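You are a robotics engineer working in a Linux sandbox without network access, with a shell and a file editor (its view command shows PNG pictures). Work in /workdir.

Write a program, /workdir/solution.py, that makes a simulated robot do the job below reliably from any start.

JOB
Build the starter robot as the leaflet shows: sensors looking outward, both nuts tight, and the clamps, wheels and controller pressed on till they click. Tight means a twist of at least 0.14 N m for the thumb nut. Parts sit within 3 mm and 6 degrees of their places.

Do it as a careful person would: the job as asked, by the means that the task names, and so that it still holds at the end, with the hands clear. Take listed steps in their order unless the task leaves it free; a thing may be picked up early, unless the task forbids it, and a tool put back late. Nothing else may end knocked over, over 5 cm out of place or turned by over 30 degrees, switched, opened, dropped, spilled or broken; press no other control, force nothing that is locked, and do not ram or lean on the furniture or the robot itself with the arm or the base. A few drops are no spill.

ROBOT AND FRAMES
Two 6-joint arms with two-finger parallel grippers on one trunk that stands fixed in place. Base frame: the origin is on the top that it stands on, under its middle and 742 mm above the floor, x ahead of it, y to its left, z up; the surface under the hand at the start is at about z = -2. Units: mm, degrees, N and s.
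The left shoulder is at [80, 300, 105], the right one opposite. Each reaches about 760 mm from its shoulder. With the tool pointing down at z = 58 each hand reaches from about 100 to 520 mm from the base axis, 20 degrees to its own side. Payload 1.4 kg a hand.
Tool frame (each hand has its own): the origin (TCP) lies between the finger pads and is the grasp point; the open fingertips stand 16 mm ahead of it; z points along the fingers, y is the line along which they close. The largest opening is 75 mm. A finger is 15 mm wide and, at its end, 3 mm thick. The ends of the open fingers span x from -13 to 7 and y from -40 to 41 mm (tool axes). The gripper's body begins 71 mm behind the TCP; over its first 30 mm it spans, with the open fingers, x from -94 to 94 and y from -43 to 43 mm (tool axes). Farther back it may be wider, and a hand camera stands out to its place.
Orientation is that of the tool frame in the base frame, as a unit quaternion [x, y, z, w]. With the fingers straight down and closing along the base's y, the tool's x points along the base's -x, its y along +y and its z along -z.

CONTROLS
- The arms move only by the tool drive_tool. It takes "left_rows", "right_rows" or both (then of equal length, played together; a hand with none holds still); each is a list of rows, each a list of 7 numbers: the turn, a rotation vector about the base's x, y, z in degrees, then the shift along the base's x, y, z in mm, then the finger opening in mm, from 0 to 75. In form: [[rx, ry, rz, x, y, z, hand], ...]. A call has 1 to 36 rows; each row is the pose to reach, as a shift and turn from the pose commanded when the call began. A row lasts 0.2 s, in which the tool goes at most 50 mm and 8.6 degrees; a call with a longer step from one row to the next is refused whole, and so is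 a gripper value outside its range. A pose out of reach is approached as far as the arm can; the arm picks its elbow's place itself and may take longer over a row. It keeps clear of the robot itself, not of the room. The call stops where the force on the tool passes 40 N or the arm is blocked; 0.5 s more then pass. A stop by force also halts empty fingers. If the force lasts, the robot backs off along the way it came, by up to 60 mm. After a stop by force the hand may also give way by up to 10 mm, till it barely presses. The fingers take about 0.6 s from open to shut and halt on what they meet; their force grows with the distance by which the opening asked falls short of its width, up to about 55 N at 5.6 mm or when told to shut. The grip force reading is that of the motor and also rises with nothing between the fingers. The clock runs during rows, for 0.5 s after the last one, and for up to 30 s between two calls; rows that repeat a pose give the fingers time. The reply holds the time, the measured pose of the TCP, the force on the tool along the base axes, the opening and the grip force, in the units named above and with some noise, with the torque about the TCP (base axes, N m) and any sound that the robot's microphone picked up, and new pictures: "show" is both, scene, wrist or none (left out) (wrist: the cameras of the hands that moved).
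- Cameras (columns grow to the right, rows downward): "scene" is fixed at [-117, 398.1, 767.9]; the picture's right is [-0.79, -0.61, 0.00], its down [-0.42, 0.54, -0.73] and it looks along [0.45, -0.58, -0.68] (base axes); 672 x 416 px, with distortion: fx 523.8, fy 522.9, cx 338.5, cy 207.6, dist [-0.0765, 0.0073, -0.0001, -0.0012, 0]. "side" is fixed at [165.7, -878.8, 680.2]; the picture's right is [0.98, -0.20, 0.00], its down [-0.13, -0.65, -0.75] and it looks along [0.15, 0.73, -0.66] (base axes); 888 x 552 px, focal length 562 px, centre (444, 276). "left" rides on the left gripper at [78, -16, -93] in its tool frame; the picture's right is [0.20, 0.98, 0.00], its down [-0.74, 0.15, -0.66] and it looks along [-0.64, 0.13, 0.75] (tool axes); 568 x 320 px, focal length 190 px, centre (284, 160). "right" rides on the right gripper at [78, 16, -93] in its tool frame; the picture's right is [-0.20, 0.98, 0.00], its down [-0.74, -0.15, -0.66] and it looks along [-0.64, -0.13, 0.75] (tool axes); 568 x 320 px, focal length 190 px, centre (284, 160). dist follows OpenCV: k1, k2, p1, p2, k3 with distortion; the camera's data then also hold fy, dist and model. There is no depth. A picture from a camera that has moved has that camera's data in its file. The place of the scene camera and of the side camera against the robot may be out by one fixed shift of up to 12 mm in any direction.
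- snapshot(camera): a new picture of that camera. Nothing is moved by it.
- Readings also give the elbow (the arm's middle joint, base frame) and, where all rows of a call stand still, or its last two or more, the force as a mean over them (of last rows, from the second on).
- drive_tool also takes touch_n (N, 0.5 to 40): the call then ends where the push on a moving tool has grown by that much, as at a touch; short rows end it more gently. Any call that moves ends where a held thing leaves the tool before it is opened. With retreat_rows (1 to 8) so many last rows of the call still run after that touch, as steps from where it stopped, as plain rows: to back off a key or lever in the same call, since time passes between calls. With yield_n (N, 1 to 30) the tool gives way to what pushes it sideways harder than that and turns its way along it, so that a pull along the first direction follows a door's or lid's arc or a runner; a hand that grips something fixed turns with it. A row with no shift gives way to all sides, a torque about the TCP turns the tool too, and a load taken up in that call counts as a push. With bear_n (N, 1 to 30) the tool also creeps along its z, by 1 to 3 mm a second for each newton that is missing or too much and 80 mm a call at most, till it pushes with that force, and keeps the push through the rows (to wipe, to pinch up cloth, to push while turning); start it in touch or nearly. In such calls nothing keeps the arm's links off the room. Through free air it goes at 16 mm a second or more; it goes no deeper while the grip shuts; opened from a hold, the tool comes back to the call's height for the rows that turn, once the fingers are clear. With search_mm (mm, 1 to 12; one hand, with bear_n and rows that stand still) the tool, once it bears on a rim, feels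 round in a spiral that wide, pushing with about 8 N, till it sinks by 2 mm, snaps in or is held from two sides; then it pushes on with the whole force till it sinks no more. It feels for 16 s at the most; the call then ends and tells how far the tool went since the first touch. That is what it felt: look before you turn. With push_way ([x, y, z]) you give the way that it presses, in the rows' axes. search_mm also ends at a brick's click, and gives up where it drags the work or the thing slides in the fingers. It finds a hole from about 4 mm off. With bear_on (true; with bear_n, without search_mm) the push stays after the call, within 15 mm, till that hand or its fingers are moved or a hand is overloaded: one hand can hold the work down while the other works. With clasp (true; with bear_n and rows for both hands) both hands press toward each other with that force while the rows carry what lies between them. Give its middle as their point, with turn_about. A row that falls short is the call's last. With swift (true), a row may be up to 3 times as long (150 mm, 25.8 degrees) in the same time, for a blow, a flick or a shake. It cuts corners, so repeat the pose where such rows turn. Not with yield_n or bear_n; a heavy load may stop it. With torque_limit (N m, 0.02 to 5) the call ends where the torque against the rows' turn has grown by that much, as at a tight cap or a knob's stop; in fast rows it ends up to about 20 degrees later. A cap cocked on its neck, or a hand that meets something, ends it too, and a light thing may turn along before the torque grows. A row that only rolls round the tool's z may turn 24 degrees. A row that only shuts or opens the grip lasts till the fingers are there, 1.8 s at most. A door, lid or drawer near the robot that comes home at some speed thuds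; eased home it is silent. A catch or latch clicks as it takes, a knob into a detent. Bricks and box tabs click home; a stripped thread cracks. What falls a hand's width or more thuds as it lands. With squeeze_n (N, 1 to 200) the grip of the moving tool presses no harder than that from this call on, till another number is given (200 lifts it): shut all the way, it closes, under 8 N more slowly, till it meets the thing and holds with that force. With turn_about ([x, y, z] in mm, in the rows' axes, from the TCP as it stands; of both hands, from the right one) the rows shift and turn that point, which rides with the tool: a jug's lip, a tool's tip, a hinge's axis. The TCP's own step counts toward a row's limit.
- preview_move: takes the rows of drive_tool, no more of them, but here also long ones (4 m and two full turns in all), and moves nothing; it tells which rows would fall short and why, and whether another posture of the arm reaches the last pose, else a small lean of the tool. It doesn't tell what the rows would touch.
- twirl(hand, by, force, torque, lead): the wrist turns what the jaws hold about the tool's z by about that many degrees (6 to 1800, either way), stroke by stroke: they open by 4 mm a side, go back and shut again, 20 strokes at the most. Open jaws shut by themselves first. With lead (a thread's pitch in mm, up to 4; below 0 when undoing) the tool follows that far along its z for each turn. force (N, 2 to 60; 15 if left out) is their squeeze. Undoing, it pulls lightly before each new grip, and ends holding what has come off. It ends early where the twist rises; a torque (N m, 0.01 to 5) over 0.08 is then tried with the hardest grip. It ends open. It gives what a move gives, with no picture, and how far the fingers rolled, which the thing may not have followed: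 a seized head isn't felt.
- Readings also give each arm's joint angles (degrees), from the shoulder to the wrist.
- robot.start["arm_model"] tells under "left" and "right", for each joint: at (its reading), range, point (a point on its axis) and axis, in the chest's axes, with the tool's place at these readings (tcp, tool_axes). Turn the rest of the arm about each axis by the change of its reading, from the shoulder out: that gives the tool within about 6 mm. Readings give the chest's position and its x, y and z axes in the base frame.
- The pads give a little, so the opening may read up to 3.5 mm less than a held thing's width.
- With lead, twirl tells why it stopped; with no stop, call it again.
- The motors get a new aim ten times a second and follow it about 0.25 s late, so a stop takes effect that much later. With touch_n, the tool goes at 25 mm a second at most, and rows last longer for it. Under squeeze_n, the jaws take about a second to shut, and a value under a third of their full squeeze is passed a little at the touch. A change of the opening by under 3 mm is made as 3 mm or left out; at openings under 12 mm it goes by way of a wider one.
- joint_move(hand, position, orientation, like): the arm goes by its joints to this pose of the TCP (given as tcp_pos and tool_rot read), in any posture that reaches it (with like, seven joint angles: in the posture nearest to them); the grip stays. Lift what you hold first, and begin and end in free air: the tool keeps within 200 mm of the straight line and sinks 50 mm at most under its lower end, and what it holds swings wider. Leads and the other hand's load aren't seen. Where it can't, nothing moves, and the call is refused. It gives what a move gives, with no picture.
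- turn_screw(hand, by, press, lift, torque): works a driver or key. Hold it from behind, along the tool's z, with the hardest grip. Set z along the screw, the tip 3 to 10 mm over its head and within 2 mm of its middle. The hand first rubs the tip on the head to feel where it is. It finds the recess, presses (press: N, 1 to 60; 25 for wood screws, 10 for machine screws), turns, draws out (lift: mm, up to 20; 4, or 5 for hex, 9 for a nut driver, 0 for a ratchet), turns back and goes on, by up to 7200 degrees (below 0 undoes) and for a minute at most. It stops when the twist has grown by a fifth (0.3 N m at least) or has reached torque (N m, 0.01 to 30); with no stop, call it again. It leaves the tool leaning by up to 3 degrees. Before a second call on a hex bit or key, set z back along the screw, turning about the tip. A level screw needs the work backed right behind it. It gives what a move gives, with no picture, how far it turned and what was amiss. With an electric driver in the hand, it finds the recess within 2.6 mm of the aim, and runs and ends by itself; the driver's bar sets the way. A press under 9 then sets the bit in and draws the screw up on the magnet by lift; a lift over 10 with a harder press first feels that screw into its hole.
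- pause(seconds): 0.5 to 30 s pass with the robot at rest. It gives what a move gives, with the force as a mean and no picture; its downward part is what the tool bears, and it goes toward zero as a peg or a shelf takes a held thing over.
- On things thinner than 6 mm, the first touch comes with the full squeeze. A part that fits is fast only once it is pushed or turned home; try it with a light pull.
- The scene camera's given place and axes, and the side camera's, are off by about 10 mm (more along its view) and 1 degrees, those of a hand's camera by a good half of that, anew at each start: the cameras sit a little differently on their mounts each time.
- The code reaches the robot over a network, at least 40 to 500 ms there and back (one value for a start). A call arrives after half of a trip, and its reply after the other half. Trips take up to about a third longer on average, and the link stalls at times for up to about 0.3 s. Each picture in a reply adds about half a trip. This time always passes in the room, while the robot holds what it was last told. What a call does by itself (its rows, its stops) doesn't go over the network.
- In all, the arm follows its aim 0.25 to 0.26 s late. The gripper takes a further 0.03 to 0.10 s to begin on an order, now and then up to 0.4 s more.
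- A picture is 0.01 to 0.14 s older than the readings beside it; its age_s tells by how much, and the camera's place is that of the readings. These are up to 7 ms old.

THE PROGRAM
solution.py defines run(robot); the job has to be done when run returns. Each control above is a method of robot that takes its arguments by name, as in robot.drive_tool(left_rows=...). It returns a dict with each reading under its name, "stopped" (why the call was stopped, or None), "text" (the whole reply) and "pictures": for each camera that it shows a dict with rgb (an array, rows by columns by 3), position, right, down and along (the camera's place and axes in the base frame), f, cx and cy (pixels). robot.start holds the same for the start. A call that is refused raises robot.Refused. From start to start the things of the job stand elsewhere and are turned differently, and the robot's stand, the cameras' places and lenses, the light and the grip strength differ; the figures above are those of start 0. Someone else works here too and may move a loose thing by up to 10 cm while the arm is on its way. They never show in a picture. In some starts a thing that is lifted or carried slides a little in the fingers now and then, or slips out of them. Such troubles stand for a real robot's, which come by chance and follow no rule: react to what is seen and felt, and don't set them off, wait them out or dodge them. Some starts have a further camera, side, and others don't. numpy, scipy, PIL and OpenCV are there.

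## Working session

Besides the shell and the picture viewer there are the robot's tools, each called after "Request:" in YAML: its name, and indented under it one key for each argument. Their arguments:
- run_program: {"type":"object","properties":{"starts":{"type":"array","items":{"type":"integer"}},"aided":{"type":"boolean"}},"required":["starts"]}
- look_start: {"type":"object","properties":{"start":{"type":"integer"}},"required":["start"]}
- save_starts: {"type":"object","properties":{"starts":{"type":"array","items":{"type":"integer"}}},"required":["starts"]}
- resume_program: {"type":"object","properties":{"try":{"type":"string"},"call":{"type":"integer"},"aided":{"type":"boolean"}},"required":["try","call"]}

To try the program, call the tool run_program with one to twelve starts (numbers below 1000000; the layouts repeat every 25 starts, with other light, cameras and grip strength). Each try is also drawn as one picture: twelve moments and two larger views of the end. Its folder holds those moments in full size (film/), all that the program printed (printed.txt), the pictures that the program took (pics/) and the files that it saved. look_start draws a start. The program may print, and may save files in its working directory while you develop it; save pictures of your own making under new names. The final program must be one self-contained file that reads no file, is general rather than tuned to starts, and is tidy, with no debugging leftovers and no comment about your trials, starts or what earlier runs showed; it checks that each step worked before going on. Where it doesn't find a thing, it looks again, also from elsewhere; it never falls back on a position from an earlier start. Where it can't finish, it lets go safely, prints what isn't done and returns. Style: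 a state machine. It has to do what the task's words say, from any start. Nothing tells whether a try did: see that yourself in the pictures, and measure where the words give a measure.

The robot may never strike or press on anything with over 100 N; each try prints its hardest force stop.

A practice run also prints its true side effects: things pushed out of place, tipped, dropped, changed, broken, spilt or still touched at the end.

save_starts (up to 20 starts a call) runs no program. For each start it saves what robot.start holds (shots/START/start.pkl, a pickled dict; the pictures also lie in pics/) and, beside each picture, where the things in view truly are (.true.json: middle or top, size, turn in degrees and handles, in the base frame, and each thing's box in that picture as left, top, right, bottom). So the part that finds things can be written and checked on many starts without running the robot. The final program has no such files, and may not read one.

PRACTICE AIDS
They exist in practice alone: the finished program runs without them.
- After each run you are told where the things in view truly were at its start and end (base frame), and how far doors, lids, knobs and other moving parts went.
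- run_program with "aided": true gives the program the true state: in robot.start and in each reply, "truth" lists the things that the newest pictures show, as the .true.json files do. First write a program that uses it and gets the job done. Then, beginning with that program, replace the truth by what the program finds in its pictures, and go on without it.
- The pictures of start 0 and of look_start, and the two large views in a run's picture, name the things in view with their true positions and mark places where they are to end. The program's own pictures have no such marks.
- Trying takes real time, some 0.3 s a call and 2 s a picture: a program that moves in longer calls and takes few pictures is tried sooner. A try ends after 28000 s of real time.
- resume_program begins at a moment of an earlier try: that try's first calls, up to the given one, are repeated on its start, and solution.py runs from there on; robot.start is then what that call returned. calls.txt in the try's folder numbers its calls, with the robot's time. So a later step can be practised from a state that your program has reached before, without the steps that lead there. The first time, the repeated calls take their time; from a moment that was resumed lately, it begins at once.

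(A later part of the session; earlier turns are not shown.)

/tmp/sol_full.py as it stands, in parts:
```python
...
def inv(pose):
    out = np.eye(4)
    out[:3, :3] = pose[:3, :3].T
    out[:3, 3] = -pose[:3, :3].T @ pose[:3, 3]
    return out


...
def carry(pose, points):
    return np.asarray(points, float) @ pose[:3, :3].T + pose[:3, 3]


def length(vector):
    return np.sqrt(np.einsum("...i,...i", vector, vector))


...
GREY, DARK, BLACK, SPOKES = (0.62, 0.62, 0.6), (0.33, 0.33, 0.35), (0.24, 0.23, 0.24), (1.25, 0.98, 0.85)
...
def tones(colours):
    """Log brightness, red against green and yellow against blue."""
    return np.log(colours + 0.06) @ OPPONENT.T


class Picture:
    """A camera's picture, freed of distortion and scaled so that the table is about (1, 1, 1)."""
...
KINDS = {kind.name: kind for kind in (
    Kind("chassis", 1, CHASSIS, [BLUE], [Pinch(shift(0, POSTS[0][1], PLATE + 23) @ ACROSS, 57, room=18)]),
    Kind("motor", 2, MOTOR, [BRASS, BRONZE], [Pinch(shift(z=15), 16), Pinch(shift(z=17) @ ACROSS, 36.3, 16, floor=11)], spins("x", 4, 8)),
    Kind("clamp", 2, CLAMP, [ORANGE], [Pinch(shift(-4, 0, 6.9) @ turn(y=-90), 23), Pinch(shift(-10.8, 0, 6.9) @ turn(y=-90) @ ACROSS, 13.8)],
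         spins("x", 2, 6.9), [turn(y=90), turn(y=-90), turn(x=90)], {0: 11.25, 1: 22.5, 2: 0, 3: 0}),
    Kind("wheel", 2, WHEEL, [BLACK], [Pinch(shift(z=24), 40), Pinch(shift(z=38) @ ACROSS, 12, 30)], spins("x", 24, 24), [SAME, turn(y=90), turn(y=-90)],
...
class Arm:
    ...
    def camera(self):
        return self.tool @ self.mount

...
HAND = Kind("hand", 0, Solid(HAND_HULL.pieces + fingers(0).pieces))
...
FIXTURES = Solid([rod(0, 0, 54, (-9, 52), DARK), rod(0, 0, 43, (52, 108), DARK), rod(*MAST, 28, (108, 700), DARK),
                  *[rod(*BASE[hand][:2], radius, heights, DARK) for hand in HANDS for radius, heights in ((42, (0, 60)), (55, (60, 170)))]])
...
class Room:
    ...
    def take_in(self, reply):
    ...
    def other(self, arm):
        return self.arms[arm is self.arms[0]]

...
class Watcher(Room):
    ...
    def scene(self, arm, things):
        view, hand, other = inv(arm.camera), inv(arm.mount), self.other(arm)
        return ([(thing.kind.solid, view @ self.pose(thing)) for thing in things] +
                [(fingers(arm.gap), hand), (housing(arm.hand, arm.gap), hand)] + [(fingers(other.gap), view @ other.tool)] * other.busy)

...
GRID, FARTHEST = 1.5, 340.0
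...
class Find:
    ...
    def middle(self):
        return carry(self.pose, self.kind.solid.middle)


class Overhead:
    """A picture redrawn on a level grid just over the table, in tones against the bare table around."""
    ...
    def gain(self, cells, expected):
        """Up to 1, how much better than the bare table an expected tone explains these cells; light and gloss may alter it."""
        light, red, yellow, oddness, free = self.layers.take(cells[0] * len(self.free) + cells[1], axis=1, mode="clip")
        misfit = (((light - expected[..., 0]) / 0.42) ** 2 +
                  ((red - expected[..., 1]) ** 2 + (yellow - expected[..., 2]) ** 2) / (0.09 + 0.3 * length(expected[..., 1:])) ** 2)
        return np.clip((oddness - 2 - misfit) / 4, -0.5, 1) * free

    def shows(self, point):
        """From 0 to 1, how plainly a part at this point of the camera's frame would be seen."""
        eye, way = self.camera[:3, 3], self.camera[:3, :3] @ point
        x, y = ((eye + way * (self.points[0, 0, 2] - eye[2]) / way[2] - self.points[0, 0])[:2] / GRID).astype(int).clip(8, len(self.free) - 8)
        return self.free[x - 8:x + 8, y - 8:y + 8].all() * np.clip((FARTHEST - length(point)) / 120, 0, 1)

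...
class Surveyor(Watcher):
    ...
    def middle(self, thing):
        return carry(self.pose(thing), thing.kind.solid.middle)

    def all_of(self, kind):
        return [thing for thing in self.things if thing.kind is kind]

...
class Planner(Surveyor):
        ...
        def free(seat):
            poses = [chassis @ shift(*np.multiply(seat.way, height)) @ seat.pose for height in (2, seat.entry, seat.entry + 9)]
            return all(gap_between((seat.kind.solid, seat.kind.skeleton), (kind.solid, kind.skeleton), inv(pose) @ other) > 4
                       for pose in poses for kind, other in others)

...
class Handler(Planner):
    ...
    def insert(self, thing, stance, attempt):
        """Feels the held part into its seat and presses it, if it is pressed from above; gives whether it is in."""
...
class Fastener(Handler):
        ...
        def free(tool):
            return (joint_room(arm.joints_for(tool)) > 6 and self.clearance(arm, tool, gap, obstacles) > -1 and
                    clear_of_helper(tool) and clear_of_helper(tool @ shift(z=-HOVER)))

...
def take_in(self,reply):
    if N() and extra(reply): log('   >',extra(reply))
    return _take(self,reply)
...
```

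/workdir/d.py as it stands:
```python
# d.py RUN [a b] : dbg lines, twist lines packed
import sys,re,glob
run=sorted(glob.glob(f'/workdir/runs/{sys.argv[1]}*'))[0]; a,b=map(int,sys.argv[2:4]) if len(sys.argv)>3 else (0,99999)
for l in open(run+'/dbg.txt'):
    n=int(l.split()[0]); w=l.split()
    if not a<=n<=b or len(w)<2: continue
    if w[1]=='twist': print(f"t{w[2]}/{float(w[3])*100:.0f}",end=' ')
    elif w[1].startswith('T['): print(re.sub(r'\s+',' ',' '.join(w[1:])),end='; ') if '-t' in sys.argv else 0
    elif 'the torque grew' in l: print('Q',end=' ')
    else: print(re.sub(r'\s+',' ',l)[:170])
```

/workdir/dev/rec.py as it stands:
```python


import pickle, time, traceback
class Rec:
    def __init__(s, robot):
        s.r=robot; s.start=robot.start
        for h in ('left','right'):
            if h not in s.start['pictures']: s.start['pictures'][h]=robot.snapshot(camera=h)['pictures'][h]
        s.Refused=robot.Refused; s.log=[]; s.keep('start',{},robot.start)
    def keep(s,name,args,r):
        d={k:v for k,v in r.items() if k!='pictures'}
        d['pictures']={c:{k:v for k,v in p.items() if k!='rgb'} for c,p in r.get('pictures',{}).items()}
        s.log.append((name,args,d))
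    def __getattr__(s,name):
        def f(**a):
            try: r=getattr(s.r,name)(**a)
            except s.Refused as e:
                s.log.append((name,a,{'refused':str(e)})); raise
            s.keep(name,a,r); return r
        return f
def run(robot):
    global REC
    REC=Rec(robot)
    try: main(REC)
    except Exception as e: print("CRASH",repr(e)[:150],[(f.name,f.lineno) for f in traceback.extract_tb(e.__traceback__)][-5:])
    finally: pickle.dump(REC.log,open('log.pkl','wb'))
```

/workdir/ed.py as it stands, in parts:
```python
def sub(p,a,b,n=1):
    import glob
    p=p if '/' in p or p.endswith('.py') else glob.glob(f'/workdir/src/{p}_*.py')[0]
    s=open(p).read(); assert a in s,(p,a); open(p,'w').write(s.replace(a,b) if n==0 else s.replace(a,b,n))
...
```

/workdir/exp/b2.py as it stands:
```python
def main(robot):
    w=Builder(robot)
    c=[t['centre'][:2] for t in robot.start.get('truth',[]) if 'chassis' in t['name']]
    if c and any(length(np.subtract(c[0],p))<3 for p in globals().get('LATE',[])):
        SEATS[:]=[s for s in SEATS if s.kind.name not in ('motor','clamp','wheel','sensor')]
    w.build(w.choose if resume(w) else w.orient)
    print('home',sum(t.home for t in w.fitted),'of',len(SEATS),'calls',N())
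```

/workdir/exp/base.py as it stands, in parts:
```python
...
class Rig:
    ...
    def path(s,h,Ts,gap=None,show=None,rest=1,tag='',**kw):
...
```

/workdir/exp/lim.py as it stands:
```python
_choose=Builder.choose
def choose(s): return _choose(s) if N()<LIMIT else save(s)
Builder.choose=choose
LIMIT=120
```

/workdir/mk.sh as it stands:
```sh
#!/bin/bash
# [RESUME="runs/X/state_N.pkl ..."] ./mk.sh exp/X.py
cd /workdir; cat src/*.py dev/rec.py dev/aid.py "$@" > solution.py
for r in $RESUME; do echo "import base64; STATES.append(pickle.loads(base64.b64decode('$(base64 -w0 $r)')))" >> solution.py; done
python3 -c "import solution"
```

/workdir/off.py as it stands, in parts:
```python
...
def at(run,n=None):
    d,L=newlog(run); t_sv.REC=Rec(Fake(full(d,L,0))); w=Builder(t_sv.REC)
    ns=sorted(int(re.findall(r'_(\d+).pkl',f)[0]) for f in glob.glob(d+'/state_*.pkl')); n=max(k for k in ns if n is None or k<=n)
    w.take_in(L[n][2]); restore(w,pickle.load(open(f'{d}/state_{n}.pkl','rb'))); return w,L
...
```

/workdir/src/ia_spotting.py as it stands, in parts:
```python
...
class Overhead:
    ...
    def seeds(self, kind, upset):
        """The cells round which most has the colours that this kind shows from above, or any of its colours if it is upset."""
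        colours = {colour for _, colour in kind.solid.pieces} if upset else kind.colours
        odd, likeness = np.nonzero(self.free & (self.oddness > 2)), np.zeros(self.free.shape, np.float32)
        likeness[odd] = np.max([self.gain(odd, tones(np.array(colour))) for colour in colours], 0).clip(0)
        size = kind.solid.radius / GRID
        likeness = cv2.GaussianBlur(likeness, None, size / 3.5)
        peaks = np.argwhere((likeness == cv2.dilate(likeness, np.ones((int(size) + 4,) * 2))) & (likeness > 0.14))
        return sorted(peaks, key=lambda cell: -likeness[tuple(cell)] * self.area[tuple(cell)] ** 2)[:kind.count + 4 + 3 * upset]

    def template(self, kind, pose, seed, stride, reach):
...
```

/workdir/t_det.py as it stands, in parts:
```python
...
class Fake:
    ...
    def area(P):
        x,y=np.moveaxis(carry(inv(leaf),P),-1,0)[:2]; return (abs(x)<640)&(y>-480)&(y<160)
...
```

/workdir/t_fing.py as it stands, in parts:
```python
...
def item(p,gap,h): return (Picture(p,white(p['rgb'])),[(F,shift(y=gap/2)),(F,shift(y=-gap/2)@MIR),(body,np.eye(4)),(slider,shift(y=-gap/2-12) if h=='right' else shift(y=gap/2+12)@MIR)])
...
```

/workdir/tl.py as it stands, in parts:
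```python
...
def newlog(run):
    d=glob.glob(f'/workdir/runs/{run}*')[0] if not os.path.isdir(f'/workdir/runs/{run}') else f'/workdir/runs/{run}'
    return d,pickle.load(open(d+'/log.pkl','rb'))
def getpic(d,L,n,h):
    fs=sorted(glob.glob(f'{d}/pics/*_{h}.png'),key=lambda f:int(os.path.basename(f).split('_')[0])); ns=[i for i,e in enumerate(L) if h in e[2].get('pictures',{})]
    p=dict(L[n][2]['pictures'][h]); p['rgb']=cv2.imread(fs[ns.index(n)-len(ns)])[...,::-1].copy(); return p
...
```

```bash
cd /workdir && cat > t_seed.py <<'E'
from off import *
from multiprocessing import Pool
def ranks(view,kind,cols,k,wd):
    odd, likeness = np.nonzero(view.free & (view.oddness > 2)), np.zeros(view.free.shape, np.float32)
    likeness[odd] = np.max([view.gain(odd, tones(np.array(colour)))*wt for colour,wt in cols], 0).clip(0)
    size = kind.solid.radius / GRID
    likeness = cv2.GaussianBlur(likeness, None, size / 3.5)
    peaks = np.argwhere((likeness == cv2.dilate(likeness, np.ones((int(size) + 4,) * 2))) & (likeness > 0.14))
    n=int(wd*size)|1
    sur=cv2.blur(likeness,(n,n))/(cv2.blur(view.free.astype(np.float32),(n,n))+.01)
    return sorted(peaks, key=lambda c: -(likeness[tuple(c)]*view.area[tuple(c)] ** 2-k*sur[tuple(c)]))
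V=[(0,4,1),(1,4,1),(2,4,1),(3,4,1),(2,3,1),(2,6,1),(4,6,1),(2,4,2)]
def f(run):
    d,L=newlog(run); last=min(int(re.findall(r'_(\d+).pkl',f)[0]) for f in glob.glob(d+'/state_*.pkl')); w,L=at(run,last); out=[]
    P={k:[w.middle(t) for t in w.all_of(KINDS[k]) if t.sure] for k in('sensor','wheel')}
    if '88' in run: P['sensor'].append(np.r_[197,211,w.world.table+14])
    for n,(nm,a,r) in enumerate(L[:last+1]):
        if 'refused' in r or a.get('show')!='wrist': continue
        for arm in w.arms:
            if arm.hand in r['pictures']:
                w.take_in(r); pic=Picture(getpic(d,L,n,arm.hand))
                view=Overhead(pic,arm.camera,w.world.table,w.scene(arm,[w.leaflet])+[(FIXTURES, inv(arm.camera)), (HAND.solid, inv(arm.camera) @ w.other(arm).tool)],w.kit_area)
                for k in P:
                    ps=[p for p in P[k] if view.shows(carry(inv(arm.camera),p))>.3]
                    if not ps: continue
                    S=[ranks(view,KINDS[k],[(c,1 if c==BLACK else v[2]) for c in KINDS[k].colours],*v[:2]) for v in V]
                    for p in ps:
                        e=arm.camera[:3,3]; q=e+(p-e)*(w.world.table+10-e[2])/(p[2]-e[2])
                        out.append((k,[next((i for i,s in enumerate(ss) if length(view.points[tuple(s)]-q)<(18 if k=='sensor' else 30)),99) for ss in S]))
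    return out
runs=sorted(os.path.basename(r) for r in glob.glob('runs/05[24]_start*')+glob.glob('runs/048_start*'))
with Pool(2) as p: O=sum(p.map(f,runs),[])
for k in('sensor','wheel'):
    R=np.array([o[1] for o in O if o[0]==k]); print(k,len(R))
    for i,v in enumerate(V): print(v,[(R[:,i]<m).sum().item() for m in(3,5,6,7,10,14,99)])
E
time python3 t_seed.py
```

```text
sensor 224
(0, 4, 1) [75, 122, 145, 159, 196, 210, 212]
(1, 4, 1) [121, 169, 187, 196, 207, 212, 212]
(2, 4, 1) [151, 189, 196, 202, 208, 212, 212]
(3, 4, 1) [151, 186, 197, 199, 205, 210, 212]
(2, 3, 1) [157, 189, 198, 202, 209, 210, 212]
(2, 6, 1) [138, 184, 189, 199, 206, 211, 212]
(4, 6, 1) [148, 184, 193, 199, 210, 211, 212]
(2, 4, 2) [181, 201, 206, 207, 210, 211, 211]
wheel 158
(0, 4, 1) [115, 132, 135, 138, 142, 142, 142]
(1, 4, 1) [125, 133, 137, 139, 143, 143, 143]
(2, 4, 1) [119, 129, 131, 136, 139, 143, 143]
(3, 4, 1) [102, 115, 123, 129, 136, 142, 143]
(2, 3, 1) [109, 123, 130, 135, 137, 142, 143]
(2, 6, 1) [116, 127, 134, 135, 140, 142, 143]
(4, 6, 1) [111, 120, 123, 126, 134, 142, 143]
(2, 4, 2) [119, 129, 131, 136, 139, 143, 143]
real	0m45.908s
user	1m23.610s
sys	0m1.287s
```

```bash
cd /workdir && python3 - <<'E'
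import sys; sys.path.insert(0,'/workdir')
from ed import *
sub('src/ia_spotting.py',"""        return sorted(peaks, key=lambda cell: -likeness[tuple(cell)] * self.area[tuple(cell)] ** 2)[:kind.count + 4 + 3 * upset]
""","""        alike, shown = (cv2.blur(layer, (int(4 * size) | 1,) * 2) for layer in (likeness, self.free.astype(np.float32)))
        stands_out = likeness * self.area ** 2 - 1.3 * alike / (shown + 0.01)
        return sorted(peaks, key=lambda cell: -stands_out[tuple(cell)])[:kind.count + 4 + 3 * upset]
""")
E
R1="052_start51 052_start53 052_start57 052_start61 052_start63 052_start65"; R2="052_start67 052_start69 052_start71 052_start72 052_start99"
go(){ (TAG=$1 python3 t_sv.py $R1 >/dev/null & TAG=$1 python3 t_sv.py $R2 >/dev/null; wait); }
go d; python3 t_sv2.py bd none 2>/dev/null| head -2
```

```text
b {'battery': (40, 17, 1), 'chassis': (36, 36, 0), 'clamp': (99, 22, 23), 'controller': (44, 10, 2), 'deck': (38, 17, 2), 'motor': (78, 28, 5), 'nut': (84, 16, 15), 'sensor': (108, 34, 3), 'spacer': (131, 32, 6), 'strip': (37, 22, 5), 'wheel': (76, 29, 7)}
d {'battery': (40, 18, 1), 'chassis': (36, 36, 0), 'clamp': (97, 23, 28), 'controller': (44, 8, 2), 'deck': (39, 15, 2), 'motor': (80, 26, 5), 'nut': (83, 15, 13), 'sensor': (134, 46, 5), 'spacer': (149, 28, 7), 'strip': (38, 22, 5), 'wheel': (72, 35, 9)}
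```

```bash
cd /workdir && ./mk.sh exp/b2.py exp/lim.py /tmp/lim2.py; tail -1 solution.py
```

```text
LIMIT=1900
```

Request:
run_program:
  starts: [75,76,77,78,79,80,81,83,85,86,87,88]
  aided: true

```text
start 75: the program ran to its end; ended at 2310 s after 1072 calls; force stops 0; side effects: none; picture: runs/055_start75/film.png
truly, at the start (base frame, mm): robot chassis middle [287.0, -230.0, 19.0], turned -11.0 degrees; square motor middle [230.0, -117.0, 3.0], turned 81.0 degrees; square motor middle [390.0, -251.0, 3.0], turned 130.0 degrees; spacer middle [449.0, -366.0, 7.0], turned -177.0 degrees; spacer middle [372.0, -108.0, 7.0], turned 66.0 degrees; spacer middle [478.0, -399.0, 7.0], turned -19.0 degrees; spacer middle [212.0, -340.0, 7.0], turned -122.0 degrees; deck board middle [394.0, 23.0, 12.0], turned -83.0 degrees; yellow battery middle [284.0, 63.0, 2.0], turned -71.0 degrees; wall sensor middle [439.0, -129.0, 9.0], turned 120.0 degrees; wall sensor middle [439.0, -333.0, 9.0], turned -169.0 degrees; wall sensor middle [533.0, -442.0, 9.0], turned 174.0 degrees; motor clamp middle [414.0, 132.0, 2.0], turned 76.0 degrees; drive wheel middle [144.0, -90.0, 19.0], turned -120.0 degrees; thumb nut middle [339.0, -567.0, 2.0], turned -89.0 degrees; motor clamp middle [298.0, -332.0, 2.0], turned 75.0 degrees
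truly, at the end (base frame, mm): robot chassis middle [277.0, -87.0, 19.0], turned 180.0 degrees; square motor middle [246.0, -114.0, 15.0], turned -169.0 degrees; square motor middle [309.0, -114.0, 15.0], turned 176.0 degrees; spacer middle [251.0, -93.0, 19.0], turned -179.0 degrees; spacer middle [310.0, -135.0, 19.0], turned -138.0 degrees; spacer middle [303.0, -93.0, 19.0], turned -37.0 degrees; spacer middle [244.0, -135.0, 19.0], turned 138.0 degrees; deck board middle [277.0, -114.0, 36.0], turned -180.0 degrees; yellow battery middle [277.0, -69.0, 15.0], turned 0.0 degrees; wall sensor middle [244.0, -42.0, 21.0], turned -136.0 degrees; wall sensor middle [277.0, -32.0, 21.0], turned 180.0 degrees; wall sensor middle [311.0, -43.0, 21.0], turned 134.0 degrees; motor clamp middle [253.0, -114.0, 17.0], turned 1.0 degrees; drive wheel middle [331.0, -114.0, 15.0], turned -89.0 degrees; thumb nut middle [310.0, -135.0, 41.0], turned 123.0 degrees; motor clamp middle [301.0, -114.0, 17.0], turned 0.0 degrees
The starter robot is built.
home 18 of 18 calls 1072

start 76: the program ran to its end; ended at 2283 s after 1200 calls; force stops 1, the hardest at 40 N; side effects: none; picture: runs/055_start76/film.png
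truly, at the start (base frame, mm): robot chassis middle [362.0, -198.0, 18.0], turned 55.0 degrees; square motor middle [255.0, -91.0, 2.0], turned 155.0 degrees; square motor middle [436.0, -287.0, 2.0], turned 127.0 degrees; spacer middle [257.0, -266.0, 6.0], turned 68.0 degrees; spacer middle [619.0, -419.0, 6.0], turned -83.0 degrees; spacer middle [203.0, -226.0, 6.0], turned 150.0 degrees; spacer middle [506.0, -339.0, 6.0], turned 157.0 degrees; deck board middle [325.0, -8.0, 11.0], turned -74.0 degrees; yellow battery middle [105.0, -87.0, 1.0], turned -60.0 degrees; wall sensor middle [508.0, -398.0, 8.0], turned 38.0 degrees; wall sensor middle [279.0, -402.0, 8.0], turned -67.0 degrees; wall sensor middle [459.0, -232.0, 8.0], turned -59.0 degrees; motor clamp middle [173.0, 59.0, 1.0], turned 70.0 degrees; drive wheel middle [200.0, 2.0, 17.0], turned -63.0 degrees; thumb nut middle [241.0, -319.0, 1.0], turned -29.0 degrees; motor clamp middle [404.0, -111.0, 1.0], turned -149.0 degrees
truly, at the end (base frame, mm): robot chassis middle [352.0, -149.0, 18.0], turned 149.0 degrees; square motor middle [365.0, -189.0, 14.0], turned -36.0 degrees; square motor middle [311.0, -156.0, 14.0], turned -26.0 degrees; spacer middle [371.0, -167.0, 18.0], turned 116.0 degrees; spacer middle [327.0, -141.0, 18.0], turned 55.0 degrees; spacer middle [356.0, -207.0, 18.0], turned -17.0 degrees; spacer middle [299.0, -173.0, 18.0], turned 131.0 degrees; deck board middle [338.0, -172.0, 35.0], turned 149.0 degrees; yellow battery middle [362.0, -133.0, 14.0], turned -31.0 degrees; wall sensor middle [380.0, -102.0, 20.0], turned 149.0 degrees; wall sensor middle [404.0, -128.0, 20.0], turned 104.0 degrees; wall sensor middle [346.0, -94.0, 20.0], turned -166.0 degrees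; motor clamp middle [359.0, -185.0, 15.0], turned 147.0 degrees; drive wheel middle [385.0, -200.0, 14.0], turned 59.0 degrees; thumb nut middle [299.0, -173.0, 39.0], turned 179.0 degrees; motor clamp middle [318.0, -160.0, 16.0], turned -30.0 degrees
The starter robot is built.
home 18 of 18 calls 1200

start 77: the program ran to its end; ended at 2012 s after 701 calls; force stops 1, the hardest at 43 N; side effects: none; picture: runs/055_start77/film.png
truly, at the start (base frame, mm): robot chassis middle [354.0, -81.0, 24.0], turned 135.0 degrees; square motor middle [258.0, -219.0, 8.0], turned 105.0 degrees; square motor middle [446.0, -200.0, 8.0], turned 157.0 degrees; spacer middle [222.0, -251.0, 12.0], turned 82.0 degrees; spacer middle [513.0, -393.0, 12.0], turned -136.0 degrees; spacer middle [76.0, -41.0, 12.0], turned -97.0 degrees; spacer middle [511.0, -122.0, 12.0], turned -2.0 degrees; deck board middle [270.0, 82.0, 17.0], turned -68.0 degrees; yellow battery middle [259.0, 247.0, 7.0], turned 43.0 degrees; wall sensor middle [285.0, -291.0, 14.0], turned -39.0 degrees; wall sensor middle [306.0, -156.0, 14.0], turned -25.0 degrees; wall sensor middle [440.0, -419.0, 14.0], turned 127.0 degrees; motor clamp middle [223.0, -76.0, 7.0], turned -34.0 degrees; drive wheel middle [157.0, -105.0, 23.0], turned -41.0 degrees; thumb nut middle [398.0, -381.0, 7.0], turned 60.0 degrees; motor clamp middle [534.0, -352.0, 7.0], turned 93.0 degrees
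truly, at the end (base frame, mm): robot chassis middle [222.0, -213.0, 29.0], turned 121.0 degrees; square motor middle [182.0, -200.0, 22.0], turned -166.0 degrees; square motor middle [215.0, -254.0, 23.0], turned 14.0 degrees; spacer middle [233.0, -251.0, 5.0], turned 118.0 degrees; spacer middle [513.0, -393.0, 12.0], turned -136.0 degrees; spacer middle [76.0, -41.0, 12.0], turned -97.0 degrees; spacer middle [511.0, -122.0, 12.0], turned -2.0 degrees; deck board middle [270.0, 82.0, 17.0], turned -68.0 degrees; yellow battery middle [238.0, -204.0, 26.0], turned -59.0 degrees; wall sensor middle [268.0, -186.0, 35.0], turned 122.0 degrees; wall sensor middle [261.0, -222.0, 6.0], turned -76.0 degrees; wall sensor middle [243.0, -161.0, 34.0], turned 166.0 degrees; motor clamp middle [186.0, -207.0, 24.0], turned -58.0 degrees; drive wheel middle [227.0, -273.0, 24.0], turned -166.0 degrees; thumb nut middle [398.0, -383.0, 7.0], turned 62.0 degrees; motor clamp middle [211.0, -248.0, 25.0], turned -59.0 degrees
Stopped because something keeps the fingers from the sensor. Not done: sensor, spacer, spacer, spacer, spacer, deck, nut, nut, controller.
home 9 of 18 calls 701

start 78: the program ran to its end; ended at 1655 s after 793 calls; force stops 0; side effects: none; picture: runs/055_start78/film.png
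truly, at the start (base frame, mm): robot chassis middle [250.0, 204.0, 16.0], turned -133.0 degrees; square motor middle [426.0, 199.0, -1.0], turned 75.0 degrees; square motor middle [166.0, 135.0, -1.0], turned 36.0 degrees; spacer middle [533.0, 371.0, 3.0], turned -61.0 degrees; spacer middle [116.0, 4.0, 3.0], turned -22.0 degrees; spacer middle [525.0, 96.0, 3.0], turned -92.0 degrees; spacer middle [266.0, 82.0, 3.0], turned -146.0 degrees; deck board middle [532.0, 232.0, 8.0], turned -115.0 degrees; yellow battery middle [619.0, 367.0, -1.0], turned 102.0 degrees; wall sensor middle [429.0, 110.0, 5.0], turned -35.0 degrees; wall sensor middle [209.0, -140.0, 5.0], turned -100.0 degrees; wall sensor middle [450.0, 155.0, 5.0], turned 73.0 degrees; motor clamp middle [346.0, 91.0, -2.0], turned 129.0 degrees; drive wheel middle [344.0, 347.0, 15.0], turned -147.0 degrees; thumb nut middle [317.0, 130.0, -1.0], turned -40.0 degrees; motor clamp middle [356.0, 246.0, -2.0], turned 180.0 degrees
truly, at the end (base frame, mm): robot chassis middle [305.0, 126.0, 16.0], turned 18.0 degrees; square motor middle [326.0, 161.0, 11.0], turned 21.0 degrees; square motor middle [266.0, 142.0, 11.0], turned 14.0 degrees; spacer middle [278.0, 124.0, 15.0], turned 43.0 degrees; spacer middle [327.0, 140.0, 15.0], turned -135.0 degrees; spacer middle [322.0, 182.0, 15.0], turned 146.0 degrees; spacer middle [259.0, 162.0, 15.0], turned 118.0 degrees; deck board middle [296.0, 152.0, 32.0], turned 18.0 degrees; yellow battery middle [311.0, 109.0, 11.0], turned -163.0 degrees; wall sensor middle [350.0, 94.0, 17.0], turned 62.0 degrees; wall sensor middle [321.0, 74.0, 17.0], turned 18.0 degrees; wall sensor middle [286.0, 74.0, 18.0], turned -28.0 degrees; motor clamp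 middle [274.0, 145.0, 13.0], turned -162.0 degrees; drive wheel middle [245.0, 136.0, 11.0], turned -73.0 degrees; thumb nut middle [377.0, 122.0, -1.0], turned -88.0 degrees; motor clamp middle [320.0, 159.0, 13.0], turned -163.0 degrees
Stopped because no hand can take the nut. Not done: nut, controller.
home 16 of 18 calls 793

start 79: the program ran to its end; ended at 2381 s after 1024 calls; force stops 0; side effects: none; picture: runs/055_start79/film.png
truly, at the start (base frame, mm): robot chassis middle [391.0, 179.0, 18.0], turned -47.0 degrees; square motor middle [424.0, 294.0, 2.0], turned 48.0 degrees; square motor middle [304.0, 81.0, 2.0], turned 35.0 degrees; spacer middle [740.0, 333.0, 6.0], turned -99.0 degrees; spacer middle [389.0, -110.0, 6.0], turned -164.0 degrees; spacer middle [472.0, 336.0, 6.0], turned -10.0 degrees; spacer middle [243.0, 163.0, 6.0], turned 33.0 degrees; deck board middle [548.0, 305.0, 11.0], turned -138.0 degrees; yellow battery middle [496.0, 112.0, 1.0], turned -60.0 degrees; wall sensor middle [68.0, 112.0, 8.0], turned 172.0 degrees; wall sensor middle [283.0, 135.0, 8.0], turned 176.0 degrees; wall sensor middle [437.0, 52.0, 8.0], turned 5.0 degrees; motor clamp middle [325.0, 229.0, 1.0], turned 54.0 degrees; drive wheel middle [366.0, 340.0, 18.0], turned -130.0 degrees; thumb nut middle [143.0, 167.0, 1.0], turned -134.0 degrees; motor clamp middle [290.0, -192.0, 1.0], turned 70.0 degrees
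truly, at the end (base frame, mm): robot chassis middle [330.0, 173.0, 18.0], turned 13.0 degrees; square motor middle [354.0, 207.0, 14.0], turned 18.0 degrees; square motor middle [293.0, 192.0, 14.0], turned -67.0 degrees; spacer middle [352.0, 228.0, 18.0], turned 126.0 degrees; spacer middle [303.0, 173.0, 18.0], turned 75.0 degrees; spacer middle [354.0, 185.0, 18.0], turned 25.0 degrees; spacer middle [287.0, 213.0, 18.0], turned -75.0 degrees; deck board middle [324.0, 199.0, 35.0], turned 13.0 degrees; yellow battery middle [334.0, 156.0, 14.0], turned 13.0 degrees; wall sensor middle [373.0, 137.0, 20.0], turned 59.0 degrees; wall sensor middle [308.0, 122.0, 20.0], turned -32.0 degrees; wall sensor middle [343.0, 120.0, 20.0], turned 13.0 degrees; motor clamp middle [301.0, 194.0, 15.0], turned 13.0 degrees; drive wheel middle [376.0, 212.0, 14.0], turned 69.0 degrees; thumb nut middle [287.0, 213.0, 40.0], turned 76.0 degrees; drive wheel middle [271.0, 187.0, 14.0], turned -77.0 degrees
The starter robot is built.
home 18 of 18 calls 1024

start 80: the program ran to its end; ended at 2439 s after 1028 calls; force stops 0; side effects: none; picture: runs/055_start80/film.png
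truly, at the start (base frame, mm): robot chassis middle [355.0, -165.0, 22.0], turned -107.0 degrees; square motor middle [184.0, -159.0, 6.0], turned 57.0 degrees; square motor middle [138.0, -239.0, 6.0], turned 85.0 degrees; spacer middle [94.0, 32.0, 10.0], turned 137.0 degrees; spacer middle [349.0, -579.0, 10.0], turned 168.0 degrees; spacer middle [236.0, -145.0, 10.0], turned -7.0 degrees; spacer middle [226.0, -306.0, 10.0], turned 65.0 degrees; deck board middle [324.0, -12.0, 15.0], turned -110.0 degrees; yellow battery middle [156.0, 71.0, 5.0], turned 62.0 degrees; wall sensor middle [142.0, -474.0, 12.0], turned -117.0 degrees; wall sensor middle [388.0, -603.0, 12.0], turned 163.0 degrees; wall sensor middle [220.0, -382.0, 12.0], turned 167.0 degrees; motor clamp middle [153.0, -24.0, 5.0], turned 56.0 degrees; drive wheel middle [122.0, -86.0, 22.0], turned -69.0 degrees; thumb nut middle [265.0, -335.0, 5.0], turned 144.0 degrees; motor clamp middle [235.0, -216.0, 5.0], turned -164.0 degrees
truly, at the end (base frame, mm): robot chassis middle [321.0, -132.0, 22.0], turned 177.0 degrees; square motor middle [351.0, -162.0, 18.0], turned -9.0 degrees; square motor middle [288.0, -158.0, 18.0], turned 1.0 degrees; spacer middle [295.0, -137.0, 22.0], turned -38.0 degrees; spacer middle [352.0, -183.0, 22.0], turned 98.0 degrees; spacer middle [286.0, -179.0, 22.0], turned -150.0 degrees; spacer middle [347.0, -141.0, 22.0], turned 121.0 degrees; deck board middle [320.0, -159.0, 39.0], turned 177.0 degrees; yellow battery middle [323.0, -115.0, 18.0], turned -3.0 degrees; wall sensor middle [290.0, -86.0, 24.0], turned -139.0 degrees; wall sensor middle [357.0, -90.0, 24.0], turned 132.0 degrees; wall sensor middle [324.0, -78.0, 24.0], turned 178.0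 degrees; motor clamp middle [296.0, -158.0, 20.0], turned 177.0 degrees; drive wheel middle [265.0, -157.0, 18.0], turned -93.0 degrees; thumb nut middle [285.0, -179.0, 44.0], turned 68.0 degrees; motor clamp middle [343.0, -161.0, 20.0], turned 177.0 degrees
The starter robot is built.
home 18 of 18 calls 1028

start 81: the program ran to its end; ended at 2376 s after 1213 calls; force stops 0; side effects: none; picture: runs/055_start81/film.png
truly, at the start (base frame, mm): robot chassis middle [338.0, 25.0, 24.0], turned 139.0 degrees; square motor middle [363.0, 293.0, 7.0], turned 44.0 degrees; square motor middle [271.0, 112.0, 7.0], turned 40.0 degrees; spacer middle [401.0, 244.0, 11.0], turned 47.0 degrees; spacer middle [315.0, 226.0, 11.0], turned 39.0 degrees; spacer middle [164.0, 110.0, 11.0], turned 169.0 degrees; spacer middle [209.0, -7.0, 11.0], turned -162.0 degrees; deck board middle [595.0, 249.0, 16.0], turned -114.0 degrees; yellow battery middle [695.0, 336.0, 7.0], turned 79.0 degrees; wall sensor middle [99.0, -111.0, 13.0], turned -145.0 degrees; wall sensor middle [377.0, -77.0, 13.0], turned -167.0 degrees; wall sensor middle [273.0, -155.0, 13.0], turned -46.0 degrees; motor clamp middle [423.0, 288.0, 6.0], turned -12.0 degrees; drive wheel middle [399.0, 386.0, 23.0], turned -168.0 degrees; thumb nut middle [408.0, 173.0, 7.0], turned 66.0 degrees; motor clamp middle [453.0, 49.0, 6.0], turned -27.0 degrees
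truly, at the end (base frame, mm): robot chassis middle [277.0, 65.0, 24.0], turned -160.0 degrees; square motor middle [316.0, 50.0, 19.0], turned 15.0 degrees; square motor middle [257.0, 28.0, 19.0], turned 26.0 degrees; spacer middle [255.0, 50.0, 23.0], turned -178.0 degrees; spacer middle [263.0, 8.0, 23.0], turned -61.0 degrees; spacer middle [304.0, 68.0, 23.0], turned 45.0 degrees; spacer middle [325.0, 31.0, 23.0], turned -81.0 degrees; deck board middle [287.0, 40.0, 40.0], turned -160.0 degrees; yellow battery middle [271.0, 81.0, 19.0], turned -160.0 degrees; wall sensor middle [293.0, 118.0, 25.0], turned 155.0 degrees; wall sensor middle [258.0, 116.0, 25.0], turned -160.0 degrees; wall sensor middle [230.0, 95.0, 25.0], turned -115.0 degrees; motor clamp middle [309.0, 47.0, 21.0], turned -160.0 degrees; drive wheel middle [337.0, 57.0, 19.0], turned -65.0 degrees; thumb nut middle [325.0, 31.0, 45.0], turned -61.0 degrees; motor clamp middle [264.0, 31.0, 21.0], turned 22.0 degrees
The starter robot is built.
home 18 of 18 calls 1213

start 83: the program ran to its end; ended at 2697 s after 1094 calls; force stops 0; side effects: none; picture: runs/055_start83/film.png
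truly, at the start (base frame, mm): robot chassis middle [294.0, 136.0, 19.0], turned -70.0 degrees; square motor middle [323.0, 251.0, 2.0], turned 122.0 degrees; square motor middle [327.0, 24.0, 2.0], turned 90.0 degrees; spacer middle [433.0, 205.0, 6.0], turned 178.0 degrees; spacer middle [292.0, 44.0, 6.0], turned -46.0 degrees; spacer middle [112.0, 150.0, 6.0], turned 34.0 degrees; spacer middle [231.0, -297.0, 6.0], turned -31.0 degrees; deck board middle [403.0, 392.0, 11.0], turned -81.0 degrees; yellow battery middle [243.0, 293.0, 2.0], turned 134.0 degrees; wall sensor middle [140.0, -64.0, 8.0], turned -148.0 degrees; wall sensor middle [185.0, 40.0, 8.0], turned -169.0 degrees; wall sensor middle [354.0, -236.0, 8.0], turned 10.0 degrees; motor clamp middle [374.0, 497.0, 1.0], turned -141.0 degrees; drive wheel middle [313.0, 367.0, 18.0], turned -89.0 degrees; thumb nut middle [356.0, -43.0, 2.0], turned 20.0 degrees; motor clamp middle [387.0, 238.0, 1.0], turned -178.0 degrees
truly, at the end (base frame, mm): robot chassis middle [348.0, 95.0, 19.0], turned 6.0 degrees; square motor middle [314.0, 119.0, 14.0], turned -179.0 degrees; square motor middle [377.0, 126.0, 14.0], turned -93.0 degrees; spacer middle [374.0, 104.0, 18.0], turned -7.0 degrees; spacer middle [376.0, 147.0, 18.0], turned -116.0 degrees; spacer middle [310.0, 139.0, 18.0], turned 85.0 degrees; spacer middle [322.0, 98.0, 18.0], turned -119.0 degrees; deck board middle [346.0, 122.0, 35.0], turned 7.0 degrees; yellow battery middle [351.0, 77.0, 14.0], turned -173.0 degrees; wall sensor middle [354.0, 40.0, 20.0], turned 6.0 degrees; wall sensor middle [386.0, 55.0, 20.0], turned 51.0 degrees; wall sensor middle [320.0, 47.0, 20.0], turned -38.0 degrees; motor clamp middle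 [369.0, 125.0, 16.0], turned 6.0 degrees; drive wheel middle [399.0, 128.0, 14.0], turned -84.0 degrees; thumb nut middle [310.0, 139.0, 40.0], turned -110.0 degrees; motor clamp middle [322.0, 119.0, 16.0], turned 5.0 degrees
The starter robot is built.
home 18 of 18 calls 1094

start 85: the program ran to its end; ended at 1993 s after 1014 calls; force stops 0; side effects: none; picture: runs/055_start85/film.png
truly, at the start (base frame, mm): robot chassis middle [410.0, -25.0, 20.0], turned 165.0 degrees; square motor middle [217.0, -128.0, 3.0], turned 147.0 degrees; square motor middle [332.0, -262.0, 3.0], turned 143.0 degrees; spacer middle [529.0, -134.0, 7.0], turned 153.0 degrees; spacer middle [636.0, -313.0, 7.0], turned 175.0 degrees; spacer middle [116.0, 157.0, 7.0], turned -103.0 degrees; spacer middle [338.0, -186.0, 7.0], turned -112.0 degrees; deck board middle [259.0, 79.0, 12.0], turned -19.0 degrees; yellow battery middle [228.0, -23.0, 3.0], turned -147.0 degrees; wall sensor middle [323.0, -108.0, 9.0], turned -1.0 degrees; wall sensor middle [436.0, -176.0, 9.0], turned -9.0 degrees; wall sensor middle [480.0, -104.0, 9.0], turned 104.0 degrees; motor clamp middle [402.0, -275.0, 2.0], turned 49.0 degrees; drive wheel middle [175.0, 31.0, 19.0], turned -69.0 degrees; thumb nut middle [263.0, -232.0, 3.0], turned 61.0 degrees; motor clamp middle [297.0, -63.0, 2.0], turned 143.0 degrees
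truly, at the end (base frame, mm): robot chassis middle [334.0, -98.0, 20.0], turned 178.0 degrees; square motor middle [301.0, -124.0, 15.0], turned -100.0 degrees; square motor middle [364.0, -126.0, 15.0], turned 173.0 degrees; spacer middle [360.0, -105.0, 19.0], turned -147.0 degrees; spacer middle [299.0, -145.0, 19.0], turned -88.0 degrees; spacer middle [308.0, -103.0, 19.0], turned 51.0 degrees; spacer middle [365.0, -147.0, 19.0], turned -173.0 degrees; deck board middle [333.0, -125.0, 36.0], turned 178.0 degrees; yellow battery middle [334.0, -80.0, 15.0], turned 178.0 degrees; wall sensor middle [369.0, -55.0, 22.0], turned 133.0 degrees; wall sensor middle [302.0, -53.0, 21.0], turned -137.0 degrees; wall sensor middle [336.0, -43.0, 22.0], turned 178.0 degrees; motor clamp middle [357.0, -126.0, 17.0], turned 178.0 degrees; drive wheel middle [387.0, -127.0, 15.0], turned -92.0 degrees; thumb nut middle [365.0, -147.0, 41.0], turned 52.0 degrees; motor clamp middle [309.0, -124.0, 17.0], turned -3.0 degrees
The starter robot is built.
home 18 of 18 calls 1014

start 86: the program ran to its end; ended at 2146 s after 1035 calls; force stops 0; side effects: none; picture: runs/055_start86/film.png
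truly, at the start (base frame, mm): robot chassis middle [286.0, 73.0, 16.0], turned -83.0 degrees; square motor middle [237.0, 164.0, 0.0], turned 104.0 degrees; square motor middle [274.0, -61.0, 0.0], turned 83.0 degrees; spacer middle [300.0, 151.0, 4.0], turned -128.0 degrees; spacer middle [162.0, -224.0, 4.0], turned -113.0 degrees; spacer middle [146.0, 41.0, 4.0], turned 160.0 degrees; spacer middle [383.0, -38.0, 4.0], turned 116.0 degrees; deck board middle [344.0, 268.0, 9.0], turned -95.0 degrees; yellow battery middle [404.0, 141.0, -1.0], turned -109.0 degrees; wall sensor middle [175.0, -146.0, 6.0], turned -10.0 degrees; wall sensor middle [182.0, -2.0, 6.0], turned 16.0 degrees; wall sensor middle [362.0, -333.0, 6.0], turned -63.0 degrees; motor clamp middle [464.0, -50.0, -1.0], turned -62.0 degrees; drive wheel middle [251.0, 298.0, 15.0], turned -77.0 degrees; thumb nut middle [479.0, -217.0, -1.0], turned -42.0 degrees; motor clamp middle [182.0, 142.0, -1.0], turned -122.0 degrees
truly, at the end (base frame, mm): robot chassis middle [302.0, 61.0, 16.0], turned -176.0 degrees; square motor middle [335.0, 35.0, 12.0], turned 5.0 degrees; square motor middle [273.0, 31.0, 12.0], turned 85.0 degrees; spacer middle [328.0, 56.0, 15.0], turned -49.0 degrees; spacer middle [277.0, 53.0, 15.0], turned -111.0 degrees; spacer middle [272.0, 10.0, 15.0], turned -141.0 degrees; spacer middle [338.0, 14.0, 15.0], turned -80.0 degrees; deck board middle [303.0, 33.0, 32.0], turned -176.0 degrees; yellow battery middle [300.0, 78.0, 11.0], turned -176.0 degrees; wall sensor middle [265.0, 102.0, 18.0], turned -131.0 degrees; wall sensor middle [332.0, 107.0, 18.0], turned 140.0 degrees; wall sensor middle [298.0, 115.0, 18.0], turned -175.0 degrees; motor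 clamp middle [328.0, 35.0, 13.0], turned 5.0 degrees; drive wheel middle [250.0, 30.0, 12.0], turned -86.0 degrees; thumb nut middle [338.0, 14.0, 37.0], turned -47.0 degrees; motor clamp middle [280.0, 31.0, 13.0], turned 4.0 degrees
The starter robot is built.
home 18 of 18 calls 1035

start 87: the program ran to its end; ended at 2360 s after 1013 calls; force stops 0; side effects: none; picture: runs/055_start87/film.png
truly, at the start (base frame, mm): robot chassis middle [416.0, -103.0, 21.0], turned -145.0 degrees; square motor middle [202.0, -193.0, 4.0], turned 120.0 degrees; square motor middle [276.0, -290.0, 4.0], turned -180.0 degrees; spacer middle [425.0, -230.0, 8.0], turned -172.0 degrees; spacer middle [312.0, -57.0, 8.0], turned 64.0 degrees; spacer middle [339.0, -253.0, 8.0], turned 11.0 degrees; spacer middle [563.0, -214.0, 8.0], turned 27.0 degrees; deck board middle [216.0, 78.0, 13.0], turned -34.0 degrees; yellow battery middle [111.0, 66.0, 3.0], turned 88.0 degrees; wall sensor middle [360.0, -180.0, 10.0], turned -128.0 degrees; wall sensor middle [641.0, -402.0, 10.0], turned 146.0 degrees; wall sensor middle [546.0, -345.0, 10.0], turned -158.0 degrees; motor clamp middle [280.0, -161.0, 3.0], turned -110.0 degrees; drive wheel middle [213.0, -48.0, 20.0], turned -66.0 degrees; thumb nut middle [760.0, -283.0, 3.0], turned 38.0 degrees; motor clamp middle [449.0, -407.0, 3.0], turned -165.0 degrees
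truly, at the end (base frame, mm): robot chassis middle [287.0, -120.0, 21.0], turned 168.0 degrees; square motor middle [251.0, -141.0, 16.0], turned -110.0 degrees; square motor middle [312.0, -154.0, 16.0], turned 87.0 degrees; spacer middle [260.0, -121.0, 20.0], turned -161.0 degrees; spacer middle [309.0, -174.0, 20.0], turned -41.0 degrees; spacer middle [245.0, -161.0, 20.0], turned -178.0 degrees; spacer middle [311.0, -132.0, 20.0], turned 170.0 degrees; deck board middle [281.0, -147.0, 37.0], turned 168.0 degrees; yellow battery middle [291.0, -103.0, 17.0], turned -12.0 degrees; wall sensor middle [263.0, -70.0, 22.0], turned -147.0 degrees; wall sensor middle [329.0, -84.0, 22.0], turned 123.0 degrees; wall sensor middle [298.0, -67.0, 22.0], turned 169.0 degrees; motor clamp middle [305.0, -152.0, 18.0], turned -11.0 degrees; drive wheel middle [334.0, -158.0, 16.0], turned -96.0 degrees; thumb nut middle [309.0, -174.0, 42.0], turned 163.0 degrees; motor clamp middle [258.0, -142.0, 18.0], turned -12.0 degrees
The starter robot is built.
home 18 of 18 calls 1013

start 88: the program ran to its end; ended at 2259 s after 933 calls; force stops 0; side effects: none; picture: runs/055_start88/film.png
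truly, at the start (base frame, mm): robot chassis middle [297.0, 388.0, 24.0], turned 126.0 degrees; square motor middle [453.0, 209.0, 8.0], turned 66.0 degrees; square motor middle [262.0, 79.0, 8.0], turned 13.0 degrees; spacer middle [426.0, 327.0, 12.0], turned -12.0 degrees; spacer middle [423.0, 69.0, 12.0], turned 95.0 degrees; spacer middle [350.0, 8.0, 12.0], turned 22.0 degrees; spacer middle [244.0, 23.0, 12.0], turned -137.0 degrees; deck board middle [635.0, 242.0, 17.0], turned -133.0 degrees; yellow battery middle [514.0, 274.0, 7.0], turned 147.0 degrees; wall sensor middle [199.0, 212.0, 14.0], turned 173.0 degrees; wall sensor middle [382.0, 113.0, 14.0], turned 75.0 degrees; wall sensor middle [297.0, 43.0, 14.0], turned -118.0 degrees; motor clamp middle [257.0, 158.0, 7.0], turned -30.0 degrees; drive wheel middle [470.0, 136.0, 23.0], turned -153.0 degrees; thumb nut middle [137.0, 166.0, 7.0], turned 113.0 degrees; motor clamp middle [343.0, 229.0, 7.0], turned -15.0 degrees
truly, at the end (base frame, mm): robot chassis middle [318.0, 169.0, 24.0], turned 0.0 degrees; square motor middle [287.0, 197.0, 20.0], turned 98.0 degrees; square motor middle [350.0, 196.0, 20.0], turned -100.0 degrees; spacer middle [292.0, 176.0, 23.0], turned -25.0 degrees; spacer middle [351.0, 218.0, 23.0], turned 80.0 degrees; spacer middle [285.0, 218.0, 23.0], turned 90.0 degrees; spacer middle [344.0, 176.0, 23.0], turned 141.0 degrees; deck board middle [318.0, 196.0, 40.0], turned 0.0 degrees; yellow battery middle [318.0, 152.0, 19.0], turned -1.0 degrees; wall sensor middle [351.0, 125.0, 26.0], turned 45.0 degrees; wall sensor middle [317.0, 115.0, 26.0], turned 0.0 degrees; wall sensor middle [284.0, 125.0, 26.0], turned -46.0 degrees; motor clamp middle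 [294.0, 197.0, 21.0], turned 0.0 degrees; drive wheel middle [372.0, 196.0, 20.0], turned -90.0 degrees; thumb nut middle [351.0, 218.0, 45.0], turned -95.0 degrees; motor clamp middle [342.0, 197.0, 21.0], turned 180.0 degrees
The starter robot is built.
home 18 of 18 calls 933
```

```bash
cd /workdir; python3 t_end.py '055_start*' | cut -c1-420
```

```text
055_start75 1073 |
055_start76 1201 | 512:something keeps finger 597:deck?
055_start77 702 motor[ 0.3 -0.  -2.7]/91 motor[-0.1 -0.5 -1.7]/89 spacer[-12.1   3.5 -23.7]/90 battery[-0.5 -0.9  0.4]/5 sensor[-0.5  1.7  4.3]/7 sensor[  6.   15.4 -24.7]/81 sensor[-0.  -0.6  3.3]/1 clamp[-0.3  0.2 -2.3]/5 clamp[-0.3 -0.1 -1.3]/5 | 99:motor? 467:sensor is not fast 470:chassis? 484:sensor is not fast 566:no sensor was found 611:no sensor was found 645:no hand can take senso 659:right arm did not arri
055_start78 794 | 72:clamp? 435:sensor is not fast 447:sensor is not fast 466:something lies where s 587:no hand gets at place  789:no hand can take nut 789:nut is out of reach 791:no hand can take nut 791:no hand can take nut 791:no hand can take nut 791:no hand can take nut 791:no hand can take nut 791:no hand can take nut 791:no hand can take nut
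055_start79 1025 sensor[ 0.  -0.5  0.3]/5 | 475:spacer? 477:no hand can take space 486:something keeps finger 488:no hand can take space 508:something keeps finger 649:nut?
055_start80 1029 | 71:no hand can take motor 117:motor is not fast 590:spacer does not go in
055_start81 1214 |
055_start83 1095 | 46:motor is not fast 56:motor is not fast 71:something lies where m 74:chassis? 106:chassis was not found 512:spacer? 526:something keeps finger 539:something keeps finger
055_start85 1015 | 241:no hand gets at place  617:nut?
055_start86 1036 | 279:no hand gets at place 
055_start87 1014 | 185:no hand gets at place  818:no hand can take nut
055_start88 934 | 69:motor?
```

```bash
cd /workdir && python3 d.py 055_start77 425 535 | cut -c1-165; cat vf.py | head -3
```

```text
425 picked -0.9 [ 0. -0.2 -0. 0.3 0.1 1.3] 
431 above [-0.2 -0.2 -0. 0.5 0.4 12.1] T[342, -104, 24]131/0 [ 1 1 13]/0 
432 in [ 0.4 -0.1 -0. 0.4 1.2 7.1] [0.3 0.4 1.6] T[342, -104, 24]131/0 [1 3 8]/1 
433 in [ 0.4 -0.1 0. 0.5 1.8 6.8] [ 0.2 -0.3 3.2] T[342, -104, 24]131/0 [1 3 8]/1 
435 pushed [ 1.8 -0.1 0.3 1.2 6.7 5.9] 15 T[342, -104, 24]131/0 [2 8 6]/2 
435 beside 
441 above [ 0. 0. 0. 0.8 -0.1 10.9] T[342, -104, 24]131/0 [ 2 2 11]/0 
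442 in [-0.2 0.1 -0.1 0.2 -0.7 5.3] [-2.1 -1.5 -0.6] T[342, -104, 24]131/0 [1 1 6]/0 
443 in [-0.5 -0. -0.1 0. -1. 4.7] [0. 1.8 2.4] T[342, -104, 24]131/0 [1 1 5]/0 
445 pushed [ 3.6 -0.5 -0.9 -0.3 -1.7 2.4] 15 T[329, -114, 24]132/0 [-1 0 3]/4 
449 wiggled [ 5.4 -0.6 -0.9 -0.5 -1.8 3.8] [-0.8 -0.7 -0.5] T[329, -114, 24]132/0 [-1 -1 3]/6 
451 pushed [ 9.8 -1.1 -0.4 -0.3 -1.7 0.9] 20 T[315, -126, 26]132/2 [-1 -1 -2]/10 
453 release 10.0 0.1 
454 fitted sensor False 4.8 0.49 T[315, -126, 26]132/2 [-1 -1 -1]/10 
466 release 2.0 -0.9 
467 fitted sensor False 4.8 0.2 T[273, -163, 54]133/11 [0 1 9]/5 
467 TROUBLE Trouble('the sensor is not fast') [('fasten', 2707)] 
470 TROUBLE Lost('the chassis is not where it was') [('fasten', 2705), ('press_again', 2457), ('straddle', 2097), ('watch', 2087)] 
483 release 9.0 0.2 
484 fitted sensor False 3.5 0.5 T[260, -174, 28]128/4 [0 0 1]/5 
484 TROUBLE Trouble('the sensor is not fast') [('fasten', 2707)] 
498 picked -0.5 [ 0.1 0.1 -0.1 -0.4 -0. 1. ] 
498 plan sensor 10 right [ 287.7 -129.6] [ 279.2 -139. ] [11] 
506 above [ 0.4 0.1 0. 1.3 0.8 10.6] T[264, -177, 34]127/4 [0 0 3]/3 
507 in [-0. -0.2 0.3 0.9 0.6 5.9] [-0.7 -0.2 -2.1] T[266, -177, 29]127/5 [0 0 4]/2 
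508 in [ 0.3 -0. 0.7 1.1 0.5 4.5] [ 0.4 0.8 -0.5] T[264, -178, 29]126/4 [ 0 -1 2]/3 
509 in [ 0.6 -0.3 0.1 0.6 0.7 4.3] [1.1 1. 0.1] T[262, -180, 28]126/4 [-1 0 3]/3 
511 pushed [ 4.5 -0.1 0.6 1.4 -0.9 0.6] 15 T[250, -188, 29]125/5 [ 0 -1 -2]/7 
513 pushed [ 7.7 -0.3 0.2 0.4 2.1 -4.4] 20 T[241, -194, 36]125/14 [ -1 2 -14]/11 
515 release 9.0 0.4 
516 fitted sensor False 0.0 0.02 T[230, -203, 29]122/5 [0 1 4]/7 
527 release 10.0 0.3 
528 fitted sensor True 0.7 0.41 T[222, -213, 29]121/5 [-1 2 4]/7 
# vf.py scale radius RUN:call... : crop between the fingers
from tl import *
s,r=float(sys.argv[1]),int(sys.argv[2]); ims=[]
```

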